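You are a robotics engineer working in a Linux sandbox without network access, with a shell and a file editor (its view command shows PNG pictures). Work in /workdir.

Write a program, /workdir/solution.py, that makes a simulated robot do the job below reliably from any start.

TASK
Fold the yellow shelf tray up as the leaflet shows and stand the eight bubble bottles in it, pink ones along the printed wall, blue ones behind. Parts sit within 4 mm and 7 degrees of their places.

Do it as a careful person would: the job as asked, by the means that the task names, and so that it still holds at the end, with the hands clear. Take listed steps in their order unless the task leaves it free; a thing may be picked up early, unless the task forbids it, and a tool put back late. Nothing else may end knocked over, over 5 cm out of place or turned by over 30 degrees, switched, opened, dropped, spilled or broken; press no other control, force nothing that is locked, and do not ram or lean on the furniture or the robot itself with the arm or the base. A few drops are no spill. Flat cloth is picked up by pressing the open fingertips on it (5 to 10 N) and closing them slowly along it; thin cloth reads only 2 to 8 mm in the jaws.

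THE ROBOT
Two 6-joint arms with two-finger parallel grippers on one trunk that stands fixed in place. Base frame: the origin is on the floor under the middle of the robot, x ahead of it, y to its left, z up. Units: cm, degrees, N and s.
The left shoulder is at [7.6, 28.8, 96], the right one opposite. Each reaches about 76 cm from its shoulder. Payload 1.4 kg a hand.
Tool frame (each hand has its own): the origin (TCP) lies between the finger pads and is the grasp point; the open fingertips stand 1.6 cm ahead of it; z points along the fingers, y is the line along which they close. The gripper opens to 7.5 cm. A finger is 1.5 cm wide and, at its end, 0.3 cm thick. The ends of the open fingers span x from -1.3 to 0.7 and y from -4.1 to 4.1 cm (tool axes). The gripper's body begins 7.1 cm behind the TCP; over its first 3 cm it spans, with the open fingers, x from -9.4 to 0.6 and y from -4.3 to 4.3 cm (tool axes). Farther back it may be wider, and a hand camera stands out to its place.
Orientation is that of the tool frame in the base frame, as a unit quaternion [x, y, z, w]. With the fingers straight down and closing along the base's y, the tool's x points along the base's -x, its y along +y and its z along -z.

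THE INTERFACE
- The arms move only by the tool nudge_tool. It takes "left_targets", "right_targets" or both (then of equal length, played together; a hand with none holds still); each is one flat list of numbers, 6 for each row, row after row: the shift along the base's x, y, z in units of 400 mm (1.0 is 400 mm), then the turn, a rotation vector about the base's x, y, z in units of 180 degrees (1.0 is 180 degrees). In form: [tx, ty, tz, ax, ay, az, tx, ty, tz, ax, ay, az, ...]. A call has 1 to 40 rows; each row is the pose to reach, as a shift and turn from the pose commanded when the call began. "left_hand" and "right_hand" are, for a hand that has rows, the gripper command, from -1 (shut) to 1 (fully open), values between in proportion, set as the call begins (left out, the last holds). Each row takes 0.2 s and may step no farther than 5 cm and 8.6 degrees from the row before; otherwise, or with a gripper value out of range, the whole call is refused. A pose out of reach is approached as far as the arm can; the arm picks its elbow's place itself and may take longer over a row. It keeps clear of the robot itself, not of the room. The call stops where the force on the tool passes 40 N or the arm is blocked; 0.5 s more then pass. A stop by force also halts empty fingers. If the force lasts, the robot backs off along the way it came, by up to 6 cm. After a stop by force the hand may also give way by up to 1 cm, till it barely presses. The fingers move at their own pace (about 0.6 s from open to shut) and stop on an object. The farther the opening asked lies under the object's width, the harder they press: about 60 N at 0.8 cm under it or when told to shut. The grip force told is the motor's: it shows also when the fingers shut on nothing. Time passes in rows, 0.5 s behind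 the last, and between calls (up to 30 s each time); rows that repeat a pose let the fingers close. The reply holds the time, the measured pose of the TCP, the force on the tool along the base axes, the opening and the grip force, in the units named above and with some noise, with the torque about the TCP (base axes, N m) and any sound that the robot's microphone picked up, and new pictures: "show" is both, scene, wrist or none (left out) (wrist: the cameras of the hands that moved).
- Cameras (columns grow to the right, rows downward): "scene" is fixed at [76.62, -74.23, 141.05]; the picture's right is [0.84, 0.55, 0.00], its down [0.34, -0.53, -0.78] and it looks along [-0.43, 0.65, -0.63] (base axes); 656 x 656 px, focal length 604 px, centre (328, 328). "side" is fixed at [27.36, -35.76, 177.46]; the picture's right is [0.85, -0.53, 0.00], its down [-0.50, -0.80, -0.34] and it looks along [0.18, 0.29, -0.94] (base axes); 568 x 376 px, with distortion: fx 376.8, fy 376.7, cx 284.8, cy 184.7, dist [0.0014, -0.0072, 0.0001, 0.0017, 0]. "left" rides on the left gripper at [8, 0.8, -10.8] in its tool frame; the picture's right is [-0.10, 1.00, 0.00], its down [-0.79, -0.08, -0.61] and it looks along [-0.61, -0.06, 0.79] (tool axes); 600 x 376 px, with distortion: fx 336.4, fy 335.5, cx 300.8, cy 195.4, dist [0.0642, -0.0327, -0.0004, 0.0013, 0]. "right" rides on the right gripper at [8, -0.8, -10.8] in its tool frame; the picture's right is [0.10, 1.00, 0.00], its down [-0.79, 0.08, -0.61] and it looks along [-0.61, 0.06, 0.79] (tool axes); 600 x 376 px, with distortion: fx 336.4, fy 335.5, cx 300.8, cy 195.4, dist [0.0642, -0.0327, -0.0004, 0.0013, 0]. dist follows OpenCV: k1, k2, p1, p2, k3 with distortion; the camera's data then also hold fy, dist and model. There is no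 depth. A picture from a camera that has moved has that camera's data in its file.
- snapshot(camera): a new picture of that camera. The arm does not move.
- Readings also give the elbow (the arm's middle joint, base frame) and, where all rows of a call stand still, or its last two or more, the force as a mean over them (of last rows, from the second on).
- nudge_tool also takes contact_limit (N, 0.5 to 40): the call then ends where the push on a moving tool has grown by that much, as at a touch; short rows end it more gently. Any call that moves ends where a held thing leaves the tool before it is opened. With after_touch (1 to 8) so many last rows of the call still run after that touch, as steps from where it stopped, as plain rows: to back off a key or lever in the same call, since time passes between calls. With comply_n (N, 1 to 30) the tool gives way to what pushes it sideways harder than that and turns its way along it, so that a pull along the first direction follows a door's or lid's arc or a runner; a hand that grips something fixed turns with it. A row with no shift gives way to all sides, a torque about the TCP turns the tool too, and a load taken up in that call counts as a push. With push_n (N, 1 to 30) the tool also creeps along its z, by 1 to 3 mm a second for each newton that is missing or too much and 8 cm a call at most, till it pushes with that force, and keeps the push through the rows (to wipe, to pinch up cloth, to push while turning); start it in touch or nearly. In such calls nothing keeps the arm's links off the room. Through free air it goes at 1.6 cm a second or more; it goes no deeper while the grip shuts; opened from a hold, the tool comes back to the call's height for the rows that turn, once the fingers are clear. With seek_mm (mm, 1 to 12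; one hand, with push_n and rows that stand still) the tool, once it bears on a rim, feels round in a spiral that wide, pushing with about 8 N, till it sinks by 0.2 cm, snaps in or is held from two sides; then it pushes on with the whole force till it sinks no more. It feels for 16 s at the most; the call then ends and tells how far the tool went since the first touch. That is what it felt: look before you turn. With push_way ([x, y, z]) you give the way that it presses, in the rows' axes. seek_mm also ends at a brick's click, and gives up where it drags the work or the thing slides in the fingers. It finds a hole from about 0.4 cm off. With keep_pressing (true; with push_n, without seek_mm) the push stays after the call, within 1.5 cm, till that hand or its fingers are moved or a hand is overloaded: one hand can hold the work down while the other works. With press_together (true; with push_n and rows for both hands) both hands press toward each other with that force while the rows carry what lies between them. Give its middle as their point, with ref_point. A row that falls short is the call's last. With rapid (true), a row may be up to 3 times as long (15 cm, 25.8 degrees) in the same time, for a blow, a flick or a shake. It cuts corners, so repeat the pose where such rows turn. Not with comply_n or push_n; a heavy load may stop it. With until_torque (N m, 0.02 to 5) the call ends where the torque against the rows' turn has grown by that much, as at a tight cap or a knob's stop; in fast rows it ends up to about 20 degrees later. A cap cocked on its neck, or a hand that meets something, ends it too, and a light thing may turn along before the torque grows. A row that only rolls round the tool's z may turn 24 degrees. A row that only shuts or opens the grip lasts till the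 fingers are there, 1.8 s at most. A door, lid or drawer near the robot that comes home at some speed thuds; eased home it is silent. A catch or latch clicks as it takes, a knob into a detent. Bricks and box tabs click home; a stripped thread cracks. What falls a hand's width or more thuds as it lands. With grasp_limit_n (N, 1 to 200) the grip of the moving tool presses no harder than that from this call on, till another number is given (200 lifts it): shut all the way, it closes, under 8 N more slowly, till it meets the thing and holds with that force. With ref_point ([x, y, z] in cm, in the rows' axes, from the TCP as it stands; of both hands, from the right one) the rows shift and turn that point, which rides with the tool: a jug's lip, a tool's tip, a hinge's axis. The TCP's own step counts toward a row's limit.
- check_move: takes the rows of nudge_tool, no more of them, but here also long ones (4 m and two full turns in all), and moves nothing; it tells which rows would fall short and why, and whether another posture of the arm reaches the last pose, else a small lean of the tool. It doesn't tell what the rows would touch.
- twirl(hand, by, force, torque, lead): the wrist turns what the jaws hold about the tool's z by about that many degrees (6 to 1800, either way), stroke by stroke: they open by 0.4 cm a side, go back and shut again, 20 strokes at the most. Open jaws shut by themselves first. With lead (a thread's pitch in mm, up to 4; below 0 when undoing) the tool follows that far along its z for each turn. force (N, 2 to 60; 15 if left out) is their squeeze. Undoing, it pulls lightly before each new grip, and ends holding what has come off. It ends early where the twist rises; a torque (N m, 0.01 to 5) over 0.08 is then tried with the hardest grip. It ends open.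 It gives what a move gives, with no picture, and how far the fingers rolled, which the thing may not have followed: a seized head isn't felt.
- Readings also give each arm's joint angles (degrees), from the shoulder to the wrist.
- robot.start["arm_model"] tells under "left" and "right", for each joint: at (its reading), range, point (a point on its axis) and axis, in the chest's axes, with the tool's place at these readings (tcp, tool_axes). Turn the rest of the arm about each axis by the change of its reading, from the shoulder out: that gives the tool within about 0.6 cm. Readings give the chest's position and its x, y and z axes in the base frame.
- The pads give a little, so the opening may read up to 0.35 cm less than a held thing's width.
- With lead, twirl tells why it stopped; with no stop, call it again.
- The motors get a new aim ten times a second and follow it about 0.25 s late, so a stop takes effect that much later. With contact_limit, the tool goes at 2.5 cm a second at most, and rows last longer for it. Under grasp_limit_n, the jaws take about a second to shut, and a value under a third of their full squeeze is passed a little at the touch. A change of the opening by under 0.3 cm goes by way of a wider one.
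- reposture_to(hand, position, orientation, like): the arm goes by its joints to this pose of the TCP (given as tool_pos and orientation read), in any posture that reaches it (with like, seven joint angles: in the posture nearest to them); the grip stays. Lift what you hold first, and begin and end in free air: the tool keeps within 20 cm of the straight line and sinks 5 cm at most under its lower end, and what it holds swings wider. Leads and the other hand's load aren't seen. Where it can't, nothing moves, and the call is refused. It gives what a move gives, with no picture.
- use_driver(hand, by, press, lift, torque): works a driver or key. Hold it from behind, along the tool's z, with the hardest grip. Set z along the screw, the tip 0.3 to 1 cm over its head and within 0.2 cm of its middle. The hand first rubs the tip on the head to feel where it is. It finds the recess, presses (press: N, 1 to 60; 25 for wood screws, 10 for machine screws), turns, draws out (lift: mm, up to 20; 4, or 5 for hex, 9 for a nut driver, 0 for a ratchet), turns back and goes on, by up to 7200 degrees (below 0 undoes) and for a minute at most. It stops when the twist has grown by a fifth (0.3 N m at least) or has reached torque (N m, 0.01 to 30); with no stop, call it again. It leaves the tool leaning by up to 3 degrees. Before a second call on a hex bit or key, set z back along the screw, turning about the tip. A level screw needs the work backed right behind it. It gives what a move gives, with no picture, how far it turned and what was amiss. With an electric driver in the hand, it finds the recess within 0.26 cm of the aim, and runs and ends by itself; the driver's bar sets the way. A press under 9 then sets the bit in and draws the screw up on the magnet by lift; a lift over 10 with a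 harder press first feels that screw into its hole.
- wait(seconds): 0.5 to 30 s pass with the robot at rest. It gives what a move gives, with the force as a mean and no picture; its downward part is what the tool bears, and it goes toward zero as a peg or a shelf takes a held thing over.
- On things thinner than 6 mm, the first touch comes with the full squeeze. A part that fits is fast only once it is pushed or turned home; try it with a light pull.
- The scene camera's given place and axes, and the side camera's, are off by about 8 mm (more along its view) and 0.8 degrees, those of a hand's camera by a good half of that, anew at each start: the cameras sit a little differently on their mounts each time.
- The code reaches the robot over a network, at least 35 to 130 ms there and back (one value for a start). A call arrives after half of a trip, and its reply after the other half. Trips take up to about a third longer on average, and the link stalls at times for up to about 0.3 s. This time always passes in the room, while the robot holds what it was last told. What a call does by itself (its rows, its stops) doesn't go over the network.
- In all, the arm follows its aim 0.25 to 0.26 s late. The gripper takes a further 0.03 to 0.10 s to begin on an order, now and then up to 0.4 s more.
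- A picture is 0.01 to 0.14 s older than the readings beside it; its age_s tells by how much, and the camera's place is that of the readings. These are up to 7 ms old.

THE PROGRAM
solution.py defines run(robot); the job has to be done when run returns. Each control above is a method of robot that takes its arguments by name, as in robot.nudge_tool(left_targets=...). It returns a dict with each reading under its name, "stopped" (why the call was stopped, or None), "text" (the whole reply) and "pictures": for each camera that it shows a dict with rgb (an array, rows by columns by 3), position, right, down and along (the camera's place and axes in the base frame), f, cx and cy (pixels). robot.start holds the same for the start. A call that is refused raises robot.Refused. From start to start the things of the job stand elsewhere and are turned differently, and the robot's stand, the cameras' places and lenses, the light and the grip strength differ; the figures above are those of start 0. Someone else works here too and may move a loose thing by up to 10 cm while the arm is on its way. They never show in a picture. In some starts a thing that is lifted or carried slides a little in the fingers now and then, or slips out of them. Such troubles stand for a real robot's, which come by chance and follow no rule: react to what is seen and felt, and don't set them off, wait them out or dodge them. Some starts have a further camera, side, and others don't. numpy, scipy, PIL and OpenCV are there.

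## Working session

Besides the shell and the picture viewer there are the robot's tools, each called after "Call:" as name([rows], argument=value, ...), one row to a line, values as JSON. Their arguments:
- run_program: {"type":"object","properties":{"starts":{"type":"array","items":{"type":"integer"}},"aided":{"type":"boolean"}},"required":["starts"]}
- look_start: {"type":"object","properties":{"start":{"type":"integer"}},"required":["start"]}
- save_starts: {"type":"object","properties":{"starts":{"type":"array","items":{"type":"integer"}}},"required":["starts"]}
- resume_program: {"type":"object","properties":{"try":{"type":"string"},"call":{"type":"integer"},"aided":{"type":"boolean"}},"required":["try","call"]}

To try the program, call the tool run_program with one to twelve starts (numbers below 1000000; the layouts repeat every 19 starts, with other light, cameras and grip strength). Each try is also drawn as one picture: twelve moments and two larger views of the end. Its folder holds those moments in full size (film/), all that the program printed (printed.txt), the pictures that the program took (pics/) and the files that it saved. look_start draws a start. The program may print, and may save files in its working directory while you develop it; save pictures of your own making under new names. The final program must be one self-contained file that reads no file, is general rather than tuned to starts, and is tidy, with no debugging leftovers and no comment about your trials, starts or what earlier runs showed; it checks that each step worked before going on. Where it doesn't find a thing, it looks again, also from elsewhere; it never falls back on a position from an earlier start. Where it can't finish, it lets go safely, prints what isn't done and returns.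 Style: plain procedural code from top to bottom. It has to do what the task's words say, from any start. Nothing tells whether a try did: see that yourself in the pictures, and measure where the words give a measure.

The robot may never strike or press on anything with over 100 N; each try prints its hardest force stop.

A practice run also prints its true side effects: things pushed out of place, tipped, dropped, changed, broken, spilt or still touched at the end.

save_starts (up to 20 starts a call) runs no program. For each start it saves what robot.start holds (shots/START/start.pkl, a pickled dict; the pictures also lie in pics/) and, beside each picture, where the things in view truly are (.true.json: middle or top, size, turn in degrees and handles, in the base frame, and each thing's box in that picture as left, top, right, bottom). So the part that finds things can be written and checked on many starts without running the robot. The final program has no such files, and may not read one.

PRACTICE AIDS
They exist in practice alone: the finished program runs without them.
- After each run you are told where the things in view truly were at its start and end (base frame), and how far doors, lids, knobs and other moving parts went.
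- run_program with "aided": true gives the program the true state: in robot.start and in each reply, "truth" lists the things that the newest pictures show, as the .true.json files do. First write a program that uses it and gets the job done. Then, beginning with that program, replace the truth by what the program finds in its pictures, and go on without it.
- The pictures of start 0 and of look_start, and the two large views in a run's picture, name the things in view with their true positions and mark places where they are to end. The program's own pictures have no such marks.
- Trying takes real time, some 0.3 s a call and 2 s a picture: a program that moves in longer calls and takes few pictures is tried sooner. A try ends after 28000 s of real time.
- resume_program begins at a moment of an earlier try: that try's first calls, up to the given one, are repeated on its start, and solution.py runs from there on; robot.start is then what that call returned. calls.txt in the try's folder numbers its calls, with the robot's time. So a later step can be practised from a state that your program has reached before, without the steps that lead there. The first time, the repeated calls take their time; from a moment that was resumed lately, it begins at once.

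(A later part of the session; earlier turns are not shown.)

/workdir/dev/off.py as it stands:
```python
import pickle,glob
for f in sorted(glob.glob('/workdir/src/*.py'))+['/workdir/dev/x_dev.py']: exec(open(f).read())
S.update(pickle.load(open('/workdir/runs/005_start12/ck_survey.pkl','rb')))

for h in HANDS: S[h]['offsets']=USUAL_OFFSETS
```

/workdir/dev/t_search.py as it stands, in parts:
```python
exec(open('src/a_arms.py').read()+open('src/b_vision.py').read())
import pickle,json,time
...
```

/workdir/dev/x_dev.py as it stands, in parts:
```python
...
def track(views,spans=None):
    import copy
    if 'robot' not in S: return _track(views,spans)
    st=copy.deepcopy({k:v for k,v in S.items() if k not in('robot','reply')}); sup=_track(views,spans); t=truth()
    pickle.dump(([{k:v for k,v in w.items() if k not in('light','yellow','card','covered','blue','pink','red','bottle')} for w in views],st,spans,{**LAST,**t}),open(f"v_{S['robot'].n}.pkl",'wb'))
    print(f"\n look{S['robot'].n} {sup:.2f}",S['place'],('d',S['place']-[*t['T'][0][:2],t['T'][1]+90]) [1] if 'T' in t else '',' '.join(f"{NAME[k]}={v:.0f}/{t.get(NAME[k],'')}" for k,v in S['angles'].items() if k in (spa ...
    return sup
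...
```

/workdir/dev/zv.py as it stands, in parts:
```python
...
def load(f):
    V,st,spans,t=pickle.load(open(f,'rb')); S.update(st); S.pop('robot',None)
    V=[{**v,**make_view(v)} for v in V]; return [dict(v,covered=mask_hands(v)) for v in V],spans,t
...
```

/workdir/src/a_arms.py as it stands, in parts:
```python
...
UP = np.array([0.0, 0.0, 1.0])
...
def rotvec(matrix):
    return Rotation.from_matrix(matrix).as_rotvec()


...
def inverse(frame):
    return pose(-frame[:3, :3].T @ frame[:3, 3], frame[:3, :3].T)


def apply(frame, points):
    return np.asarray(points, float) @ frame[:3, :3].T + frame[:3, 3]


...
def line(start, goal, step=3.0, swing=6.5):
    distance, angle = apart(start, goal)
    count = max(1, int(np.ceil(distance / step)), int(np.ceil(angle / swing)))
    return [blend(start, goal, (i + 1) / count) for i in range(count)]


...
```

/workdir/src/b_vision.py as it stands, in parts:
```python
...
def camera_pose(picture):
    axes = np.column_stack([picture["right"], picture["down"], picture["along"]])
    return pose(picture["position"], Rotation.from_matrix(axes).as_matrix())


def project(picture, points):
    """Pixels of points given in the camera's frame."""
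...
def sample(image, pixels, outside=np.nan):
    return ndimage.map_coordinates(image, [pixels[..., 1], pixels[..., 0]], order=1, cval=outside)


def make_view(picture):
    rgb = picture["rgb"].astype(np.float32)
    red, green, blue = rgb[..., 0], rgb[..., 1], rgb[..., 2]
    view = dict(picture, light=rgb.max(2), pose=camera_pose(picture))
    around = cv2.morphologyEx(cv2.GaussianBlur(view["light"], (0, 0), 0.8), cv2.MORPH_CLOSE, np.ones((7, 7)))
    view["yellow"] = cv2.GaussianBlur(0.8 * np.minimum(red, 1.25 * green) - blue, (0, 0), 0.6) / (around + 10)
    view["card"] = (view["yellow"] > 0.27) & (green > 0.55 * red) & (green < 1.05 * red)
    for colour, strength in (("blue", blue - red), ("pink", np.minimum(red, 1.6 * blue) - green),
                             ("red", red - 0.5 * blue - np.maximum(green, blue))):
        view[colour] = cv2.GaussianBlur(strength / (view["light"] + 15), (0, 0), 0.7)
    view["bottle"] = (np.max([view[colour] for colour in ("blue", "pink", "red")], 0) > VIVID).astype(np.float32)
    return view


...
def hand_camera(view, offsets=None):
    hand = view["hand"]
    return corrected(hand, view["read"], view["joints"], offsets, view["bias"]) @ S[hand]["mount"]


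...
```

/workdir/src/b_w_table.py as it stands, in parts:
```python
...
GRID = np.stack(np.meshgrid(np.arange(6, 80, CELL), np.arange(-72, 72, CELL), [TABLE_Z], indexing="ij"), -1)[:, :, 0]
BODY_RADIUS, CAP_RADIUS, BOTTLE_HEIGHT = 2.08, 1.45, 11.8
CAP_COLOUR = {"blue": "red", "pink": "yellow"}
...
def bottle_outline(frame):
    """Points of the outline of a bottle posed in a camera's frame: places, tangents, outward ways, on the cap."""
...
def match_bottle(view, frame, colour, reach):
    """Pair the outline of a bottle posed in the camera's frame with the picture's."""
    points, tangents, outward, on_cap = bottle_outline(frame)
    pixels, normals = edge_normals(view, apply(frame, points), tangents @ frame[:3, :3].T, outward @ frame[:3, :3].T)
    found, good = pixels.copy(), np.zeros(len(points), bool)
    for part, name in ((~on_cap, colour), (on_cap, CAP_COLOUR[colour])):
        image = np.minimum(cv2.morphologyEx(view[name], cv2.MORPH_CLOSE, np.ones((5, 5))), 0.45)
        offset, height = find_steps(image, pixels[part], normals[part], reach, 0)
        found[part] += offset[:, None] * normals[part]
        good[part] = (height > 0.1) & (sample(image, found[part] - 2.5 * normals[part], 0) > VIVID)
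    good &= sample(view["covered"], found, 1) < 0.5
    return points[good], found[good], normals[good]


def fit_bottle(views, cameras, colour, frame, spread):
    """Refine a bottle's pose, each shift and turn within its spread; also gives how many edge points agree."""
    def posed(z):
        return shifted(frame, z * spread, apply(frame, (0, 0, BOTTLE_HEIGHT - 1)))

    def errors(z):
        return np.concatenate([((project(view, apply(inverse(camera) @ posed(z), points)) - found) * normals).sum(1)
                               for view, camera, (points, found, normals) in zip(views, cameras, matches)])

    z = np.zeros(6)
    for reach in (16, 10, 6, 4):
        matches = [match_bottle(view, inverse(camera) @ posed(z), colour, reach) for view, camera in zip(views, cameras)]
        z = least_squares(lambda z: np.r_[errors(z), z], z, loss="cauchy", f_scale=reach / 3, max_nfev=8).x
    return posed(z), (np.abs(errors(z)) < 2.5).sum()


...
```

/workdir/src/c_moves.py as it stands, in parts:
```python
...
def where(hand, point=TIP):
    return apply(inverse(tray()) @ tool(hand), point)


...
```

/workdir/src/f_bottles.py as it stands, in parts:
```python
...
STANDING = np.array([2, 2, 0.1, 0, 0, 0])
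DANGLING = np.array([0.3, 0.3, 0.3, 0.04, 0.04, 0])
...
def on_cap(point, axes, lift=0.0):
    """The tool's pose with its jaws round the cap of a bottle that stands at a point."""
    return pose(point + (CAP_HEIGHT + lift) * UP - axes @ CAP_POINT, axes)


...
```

View /workdir/runs/103_start19/film.png

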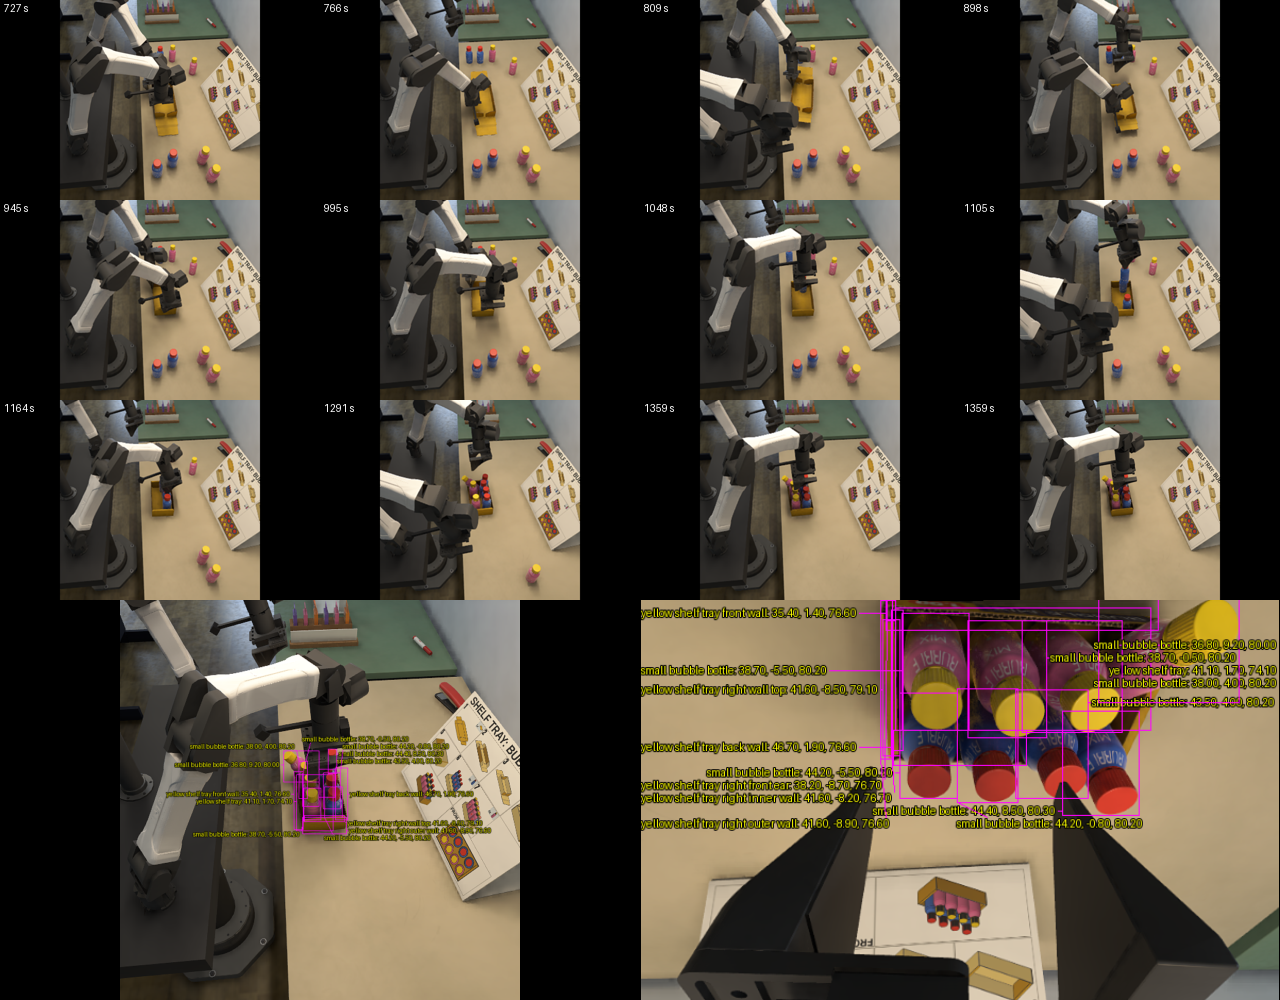

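```bash
cd /workdir && cat > dev/zb.py <<'E'
exec(open('/workdir/dev/zv.py').read().split("if __name__")[0])
def drawb(v,cam,frame,colour,box=(170,0,260,340),k=1.5,reach=4):
    x,y,w,h=box
    rgb=v['rgb'].copy(); rgb[v['covered']>0]//=2
    im=cv2.resize((255*(rgb[y:y+h,x:x+w,::-1]/255.)**.6).astype('u1'),None,fx=k,fy=k,interpolation=cv2.INTER_CUBIC)
    fr=inverse(cam)@frame; T=lambda p:tuple(np.round((p-[x,y]+.5)*k-.5).astype(int))
    for p in project(v,apply(fr,bottle_outline(fr)[0])): cv2.circle(im,T(p),1,(255,255,255),-1)
    pts,found,_=match_bottle(v,fr,colour,reach)
    for p,q in zip(project(v,apply(fr,pts)),found): cv2.line(im,T(p),T(q),(0,0,255),1); cv2.circle(im,T(p),2,(0,255,0),-1)
    return im
if __name__=='__main__':
    ims=[]
    for f in sys.argv[1:]:
        V,(colour,prior),t=load(f); v=V[0]; cam=hand_camera(v)
        frame,n=fit_bottle(V,[cam],colour,prior,STANDING if 'grip' in f else DANGLING)
        B=[b for b in t if 'bottle' in b['name']]; mid=apply(frame,5.9*UP); b=min(B,key=lambda b:np.linalg.norm(b['centre']-mid))
        print(f.split('/')[-1],n,mid-b['centre'],b['tilt'],np.degrees(rotvec(frame[:3,:3]))[:2])
        ims.append(drawb(v,cam,frame,colour))
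    while len(ims)%4: ims.append(ims[0]*0)
    cv2.imwrite('pics/a.png',np.vstack([np.hstack(ims[i:i+4]) for i in range(0,len(ims),4)]))
E
cd runs/103_start19; F=$(for n in grip_571 jaws_574 jaws_582 grip_703 jaws_706 grip_735 jaws_738 jaws_743; do echo runs/103_start19/$n.pkl; done); cd ../..; python3 dev/zb.py $F
```

```text
grip_571.pkl 7 [-1.02  0.03  0.03] 0 [0. 0.]
jaws_574.pkl 13 [-0.64  0.09  0.09] 0 [0.08 0.01]
jaws_582.pkl 16 [-0.14  0.12 -0.01] 1 [ 1.7  -6.76]
grip_703.pkl 17 [ 1.41 -0.22 -1.56] 1 [0. 0.]
jaws_706.pkl 21 [ 2.    0.15 -1.34] 2 [2.55 1.16]
grip_735.pkl 15 [-1.07  0.04 -0.07] 0 [0. 0.]
jaws_738.pkl 22 [-0.76 -0.09  0.16] 1 [1.14 0.62]
jaws_743.pkl 9 [-0.87 -0.22  0.23] 1 [-0.28  0.4 ]
```

View /workdir/pics/a.png

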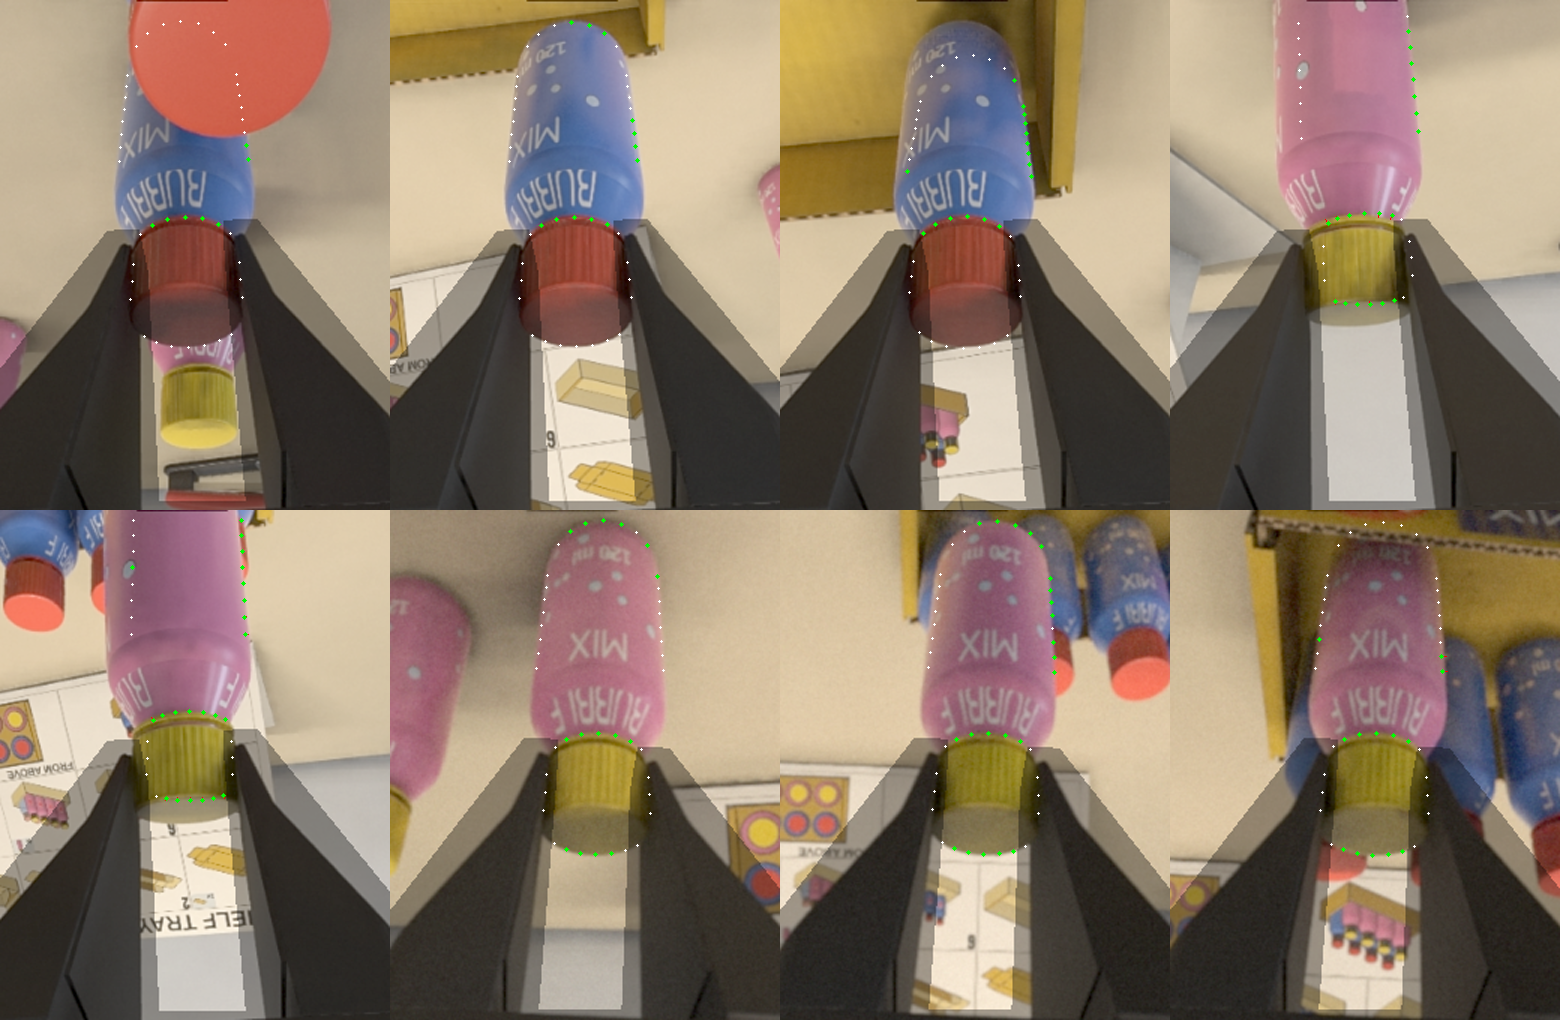

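```bash
cd /workdir && cp src/b_w_table.py /tmp/old_table.py && python3 - <<'E'
p='src/b_w_table.py'; s=open(p).read()
old=s[s.index("    found, good = pixels.copy()"):s.index("def fit_bottle")]
new='''    offsets = np.arange(-reach - 6, reach + 6.01, 0.5)
    rays = pixels[:, None] + offsets[:, None] * normals[:, None]
    colours = np.stack([sample(view["smooth"][..., channel], rays) for channel in range(3)], -1)
    step = np.linalg.norm(colours[:, 14:-10] - colours[:, 10:-14], axis=-1)
    tint = np.where(on_cap[:, None], sample(view[CAP_COLOUR[colour]], rays), sample(view[colour], rays))
    inside = np.max([tint[:, i:i - 24] for i in (0, 3, 6)], 0)
    fall = np.minimum(tint[:, 6:-18], 0.3) - np.max([tint[:, i:i - 24 or None] for i in (18, 24)], 0)
    score = np.nan_to_num(np.minimum(step, 0.3) + 0.1 * step) * np.clip(np.nan_to_num(fall) / 0.1, 0, 1) * (inside > 0.2)
    best = (score * (1 - 0.5 * np.abs(offsets[12:-12]) / (reach + 1))).argmax(1)
    found = pixels + offsets[12 + best, None] * normals
    good = (score[np.arange(len(best)), best] > 0.08) & (sample(view["covered"], found, 1) < 0.5)
    return points[good], found[good], normals[good]


'''
s=s.replace(old,new); open(p,'w').write(s)
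p='src/b_vision.py'; s=open(p).read()
s=s.replace('''pose=camera_pose(picture))
''','''pose=camera_pose(picture), smooth=np.log(cv2.GaussianBlur(rgb, (0, 0), 0.8) + 15))
'''); open(p,'w').write(s)
p='dev/x_dev.py'; s=open(p).read()
s=s.replace("'red','bottle')","'red','bottle','smooth')"); open(p,'w').write(s)
E
sed -i 's/STANDING if .grip. in f else DANGLING/np.array([.4,.4,.1,0,0,0]) if "grip" in f else DANGLING/' dev/zb.py
F=$(for n in grip_571 jaws_574 jaws_582 grip_703 jaws_614 grip_735 jaws_738 jaws_743; do echo runs/103_start19/$n.pkl; done); python3 dev/zb.py $F
```

```text
grip_571.pkl 10 [-0.78  0.16 -0.2 ] 0 [0. 0.]
jaws_574.pkl 27 [-0.57  0.16  0.  ] 0 [0.48 0.48]
jaws_582.pkl 25 [-0.46  0.18 -0.12] 1 [ 1.66 -1.96]
grip_703.pkl 20 [-1.16 -0.07 -0.31] 1 [0. 0.]
jaws_614.pkl 19 [-0.02 -0.34 -0.09] 1 [-2.16 -5.03]
grip_735.pkl 34 [-1.21  0.02  0.05] 0 [0. 0.]
jaws_738.pkl 32 [-0.86 -0.16  0.25] 1 [0.53 0.78]
jaws_743.pkl 28 [-0.71 -0.16  0.31] 1 [ 0.3  -2.71]
```

View /workdir/pics/a.png

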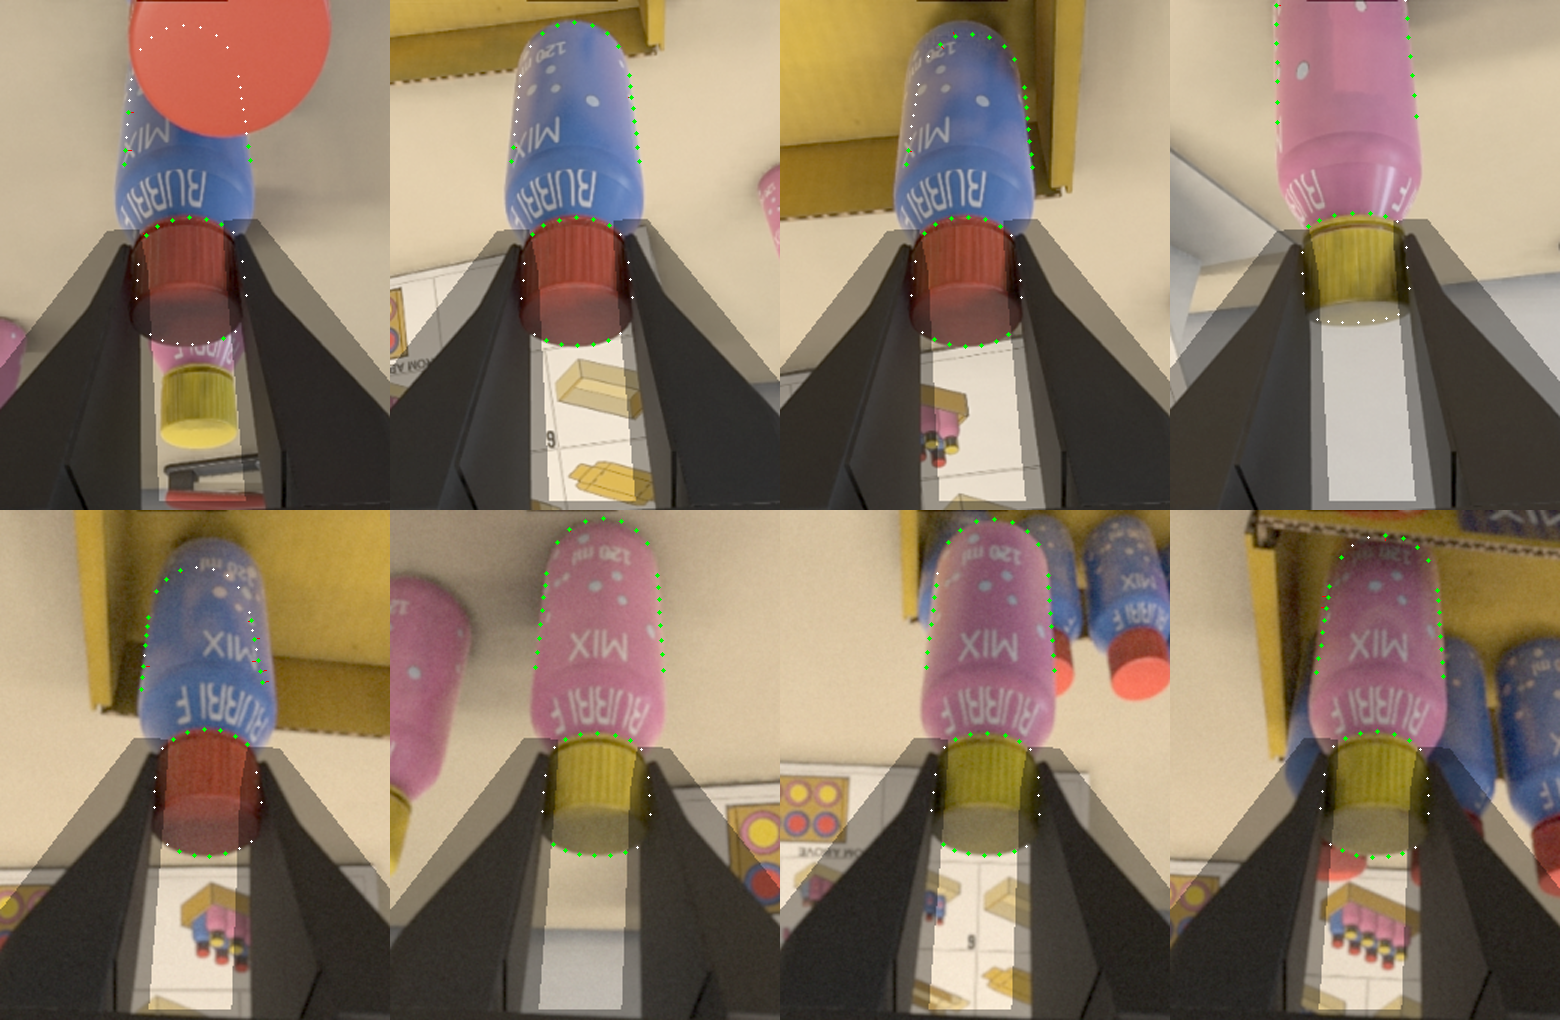

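```bash
cd /workdir && python3 - <<'E'
p='src/b_w_table.py'; s=open(p).read()
old=s[s.index("    offsets = np.arange(-reach - 6"):s.index("def fit_bottle")]
new='''    offsets = np.arange(-reach, reach + 0.01, 0.5)

    def along(image, shift):
        return np.nan_to_num(sample(image, pixels[:, None] + (offsets + shift)[..., None] * normals[:, None]))

    def tint(shift):
        return np.where(on_cap[:, None], along(view[CAP_COLOUR[colour]], shift), along(view[colour], shift))

    step = np.linalg.norm([along(channel, -1) - along(channel, 1) for channel in view["shades"]], axis=0)
    vivid = np.maximum(tint(-3), tint(-0.5 * view["f"] / apply(frame, points)[:, 2:])) > 0.2
    score = (np.minimum(step, 0.3) + 0.2 * step) * np.clip(10 * (np.minimum(tint(-3), 0.3) - tint(3)), 0, 1) * vivid
    best = (score * (1 - 0.5 * np.abs(offsets) / (reach + 1))).argmax(1)
    found = pixels + offsets[best, None] * normals
    good = (score[np.arange(len(best)), best] > 0.08) & (sample(view["covered"], found + 2 * normals, 1) < 0.5)
    return points[good], found[good], normals[good]


'''
s=s.replace(old,new).replace("BODY_RADIUS, CAP_RADIUS, BOTTLE_HEIGHT = 2.08","BODY_RADIUS, CAP_RADIUS, BOTTLE_HEIGHT = 2.1"); open(p,'w').write(s)
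p='src/b_vision.py'; s=open(p).read()
s=s.replace(''', smooth=np.log(cv2.GaussianBlur(rgb, (0, 0), 0.8) + 15))
''',''')
    view["shades"] = cv2.split(np.log(cv2.GaussianBlur(rgb, (0, 0), 0.8) + 15))
'''); open(p,'w').write(s)
p='dev/x_dev.py'; s=open(p).read()
s=s.replace("'smooth'","'shades'"); open(p,'w').write(s)
E
F=$(for n in jaws_574 jaws_606 jaws_639 jaws_673 jaws_738 jaws_763 jaws_813 grip_810; do echo runs/103_start19/$n.pkl; done); python3 dev/zb.py runs/103_start19/grip_*.pkl;  python3 dev/zb.py $F
```

```text
grip_571.pkl 10 [-1.    0.06 -0.02] 0 [0. 0.]
grip_603.pkl 28 [-1.02  0.01  0.08] 0 [0. 0.]
grip_636.pkl 19 [-1.02 -0.01 -0.02] 0 [0. 0.]
grip_670.pkl 33 [-1.05  0.03  0.05] 0 [0. 0.]
grip_703.pkl 21 [-1.03 -0.08 -0.22] 1 [0. 0.]
grip_735.pkl 33 [-1.13  0.01  0.01] 0 [0. 0.]
grip_760.pkl 33 [-1.02 -0.12  0.  ] 1 [0. 0.]
grip_792.pkl 27 [-1.08 -0.04  0.02] 0 [0. 0.]
grip_810.pkl 28 [-1.09 -0.14 -0.06] 0 [0. 0.]
jaws_574.pkl 26 [-0.68  0.13  0.08] 0 [0.42 0.27]
jaws_606.pkl 23 [-0.45 -0.12 -0.08] 0 [0.53 0.94]
jaws_639.pkl 25 [-0.75  0.05  0.07] 1 [-0.13  0.51]
jaws_673.pkl 26 [-0.48 -0.07 -0.08] 0 [1.39 1.01]
jaws_738.pkl 34 [-0.83 -0.15  0.21] 1 [0.04 1.21]
jaws_763.pkl 31 [-0.87  0.06  0.41] 1 [0.41 0.56]
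jaws_813.pkl 27 [-0.81 -0.3   0.26] 1 [0.36 2.91]
grip_810.pkl 28 [-1.09 -0.14 -0.06] 0 [0. 0.]
```

View /workdir/pics/a.png

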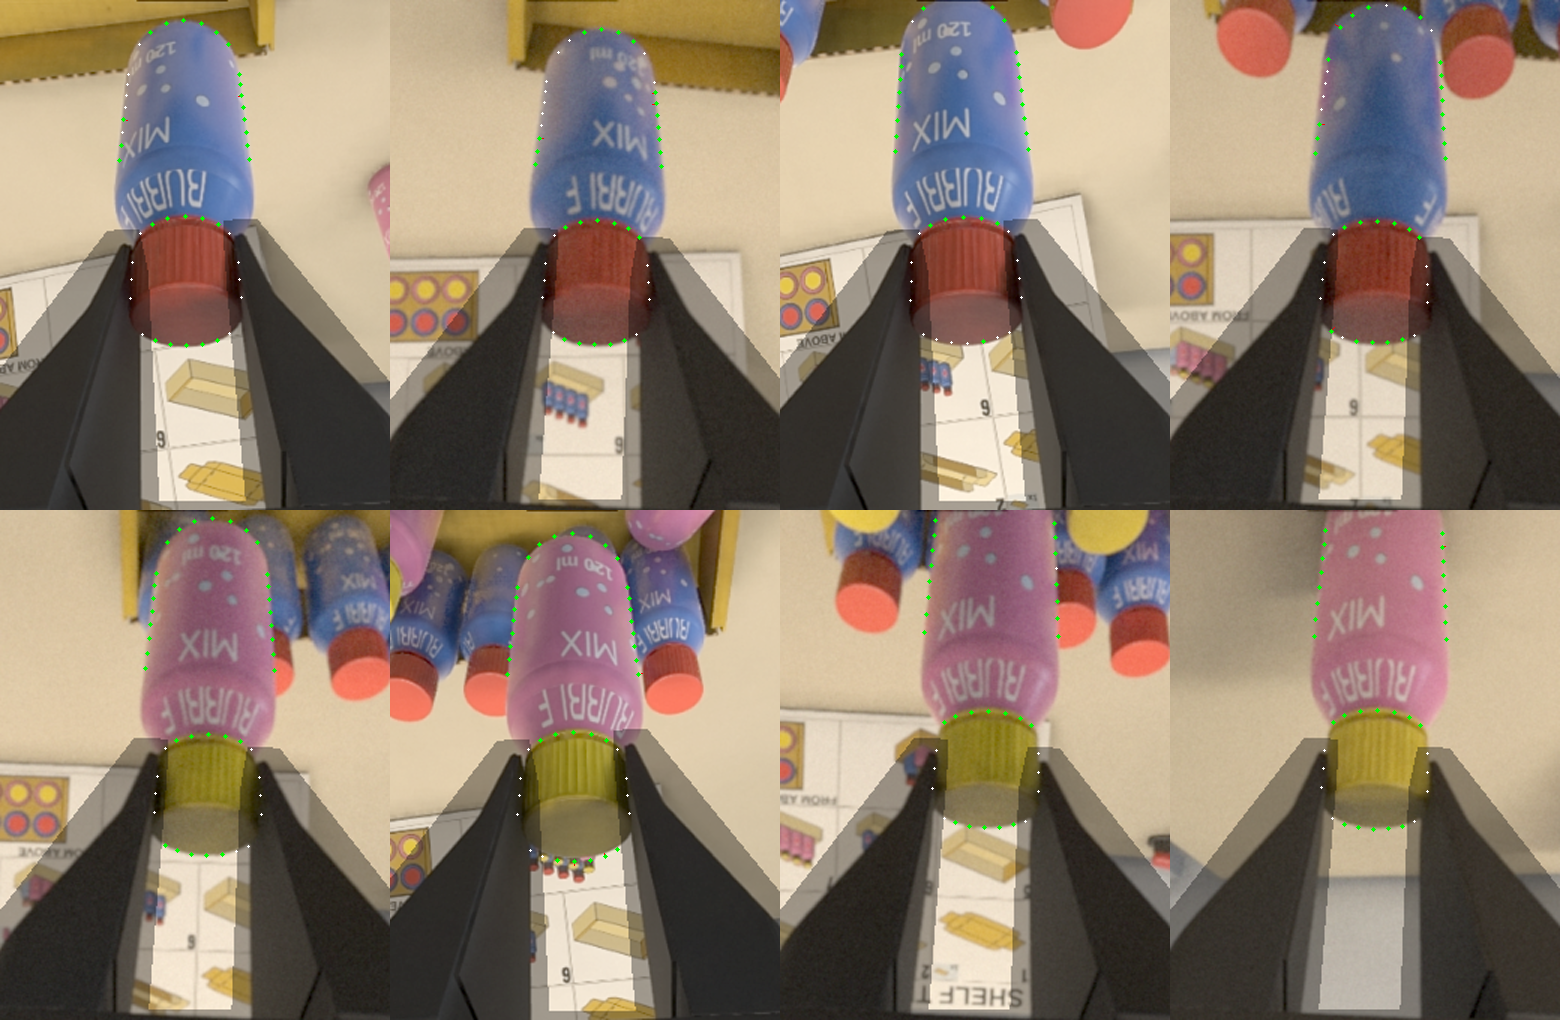

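```bash
cd /workdir && sed -n 786,797p runs/103_start19/calls.txt; python3 - <<'E'
exec(open('/workdir/dev/zv.py').read().split("if __name__")[0])
for n in (792,810):
    V,m,t=load(f'runs/103_start19/grip_{n}.pkl'); print(V[0]['joints'],V[0]['gap'],[b['centre'] for b in t if 'bottle' in b['name']])
E
python3 dev/zb.py runs/103_start19/grip_792.pkl runs/103_start19/grip_810.pkl runs/103_start19/grip_703.pkl runs/103_start19/grip_760.pkl
```

```text
786 1302.3 s nudge_tool
787 1304.1 s nudge_tool
788 1305.1 s nudge_tool
789 1306.1 s nudge_tool
790 1307.0 s nudge_tool
791 1308.8 s nudge_tool
792 1309.5 s nudge_tool
793 1311.5 s nudge_tool
794 1313.1 s nudge_tool
795 1314.2 s nudge_tool
796 1315.0 s nudge_tool
797 1315.8 s reposture_to
[-14.2  42.3  77.3  26.4  89.3  -0.6] 2.86 [[43.5, 4.0, 80.2], [44.2, -5.5, 80.2], [44.4, 8.5, 80.3], [44.2, -0.8, 80.2], [38.7, -5.5, 80.2], [38.0, 4.0, 80.2], [58.8, -42.8, 79.9], [36.8, 9.2, 80.0]]
[-14.2  46.1  68.4  35.8  89.1  -0.9] 2.85 [[43.5, 4.0, 80.2], [44.2, -5.5, 80.2], [44.4, 8.5, 80.3], [44.2, -0.8, 80.2], [38.7, -5.5, 80.2], [38.0, 4.0, 80.2], [58.6, -42.6, 79.9], [36.8, 9.2, 80.0]]
grip_792.pkl 27 [-1.08 -0.04  0.02] 0 [0. 0.]
grip_810.pkl 28 [-1.09 -0.14 -0.06] 0 [0. 0.]
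grip_703.pkl 21 [-1.03 -0.08 -0.22] 1 [0. 0.]
grip_760.pkl 33 [-1.02 -0.12  0.  ] 1 [0. 0.]
```

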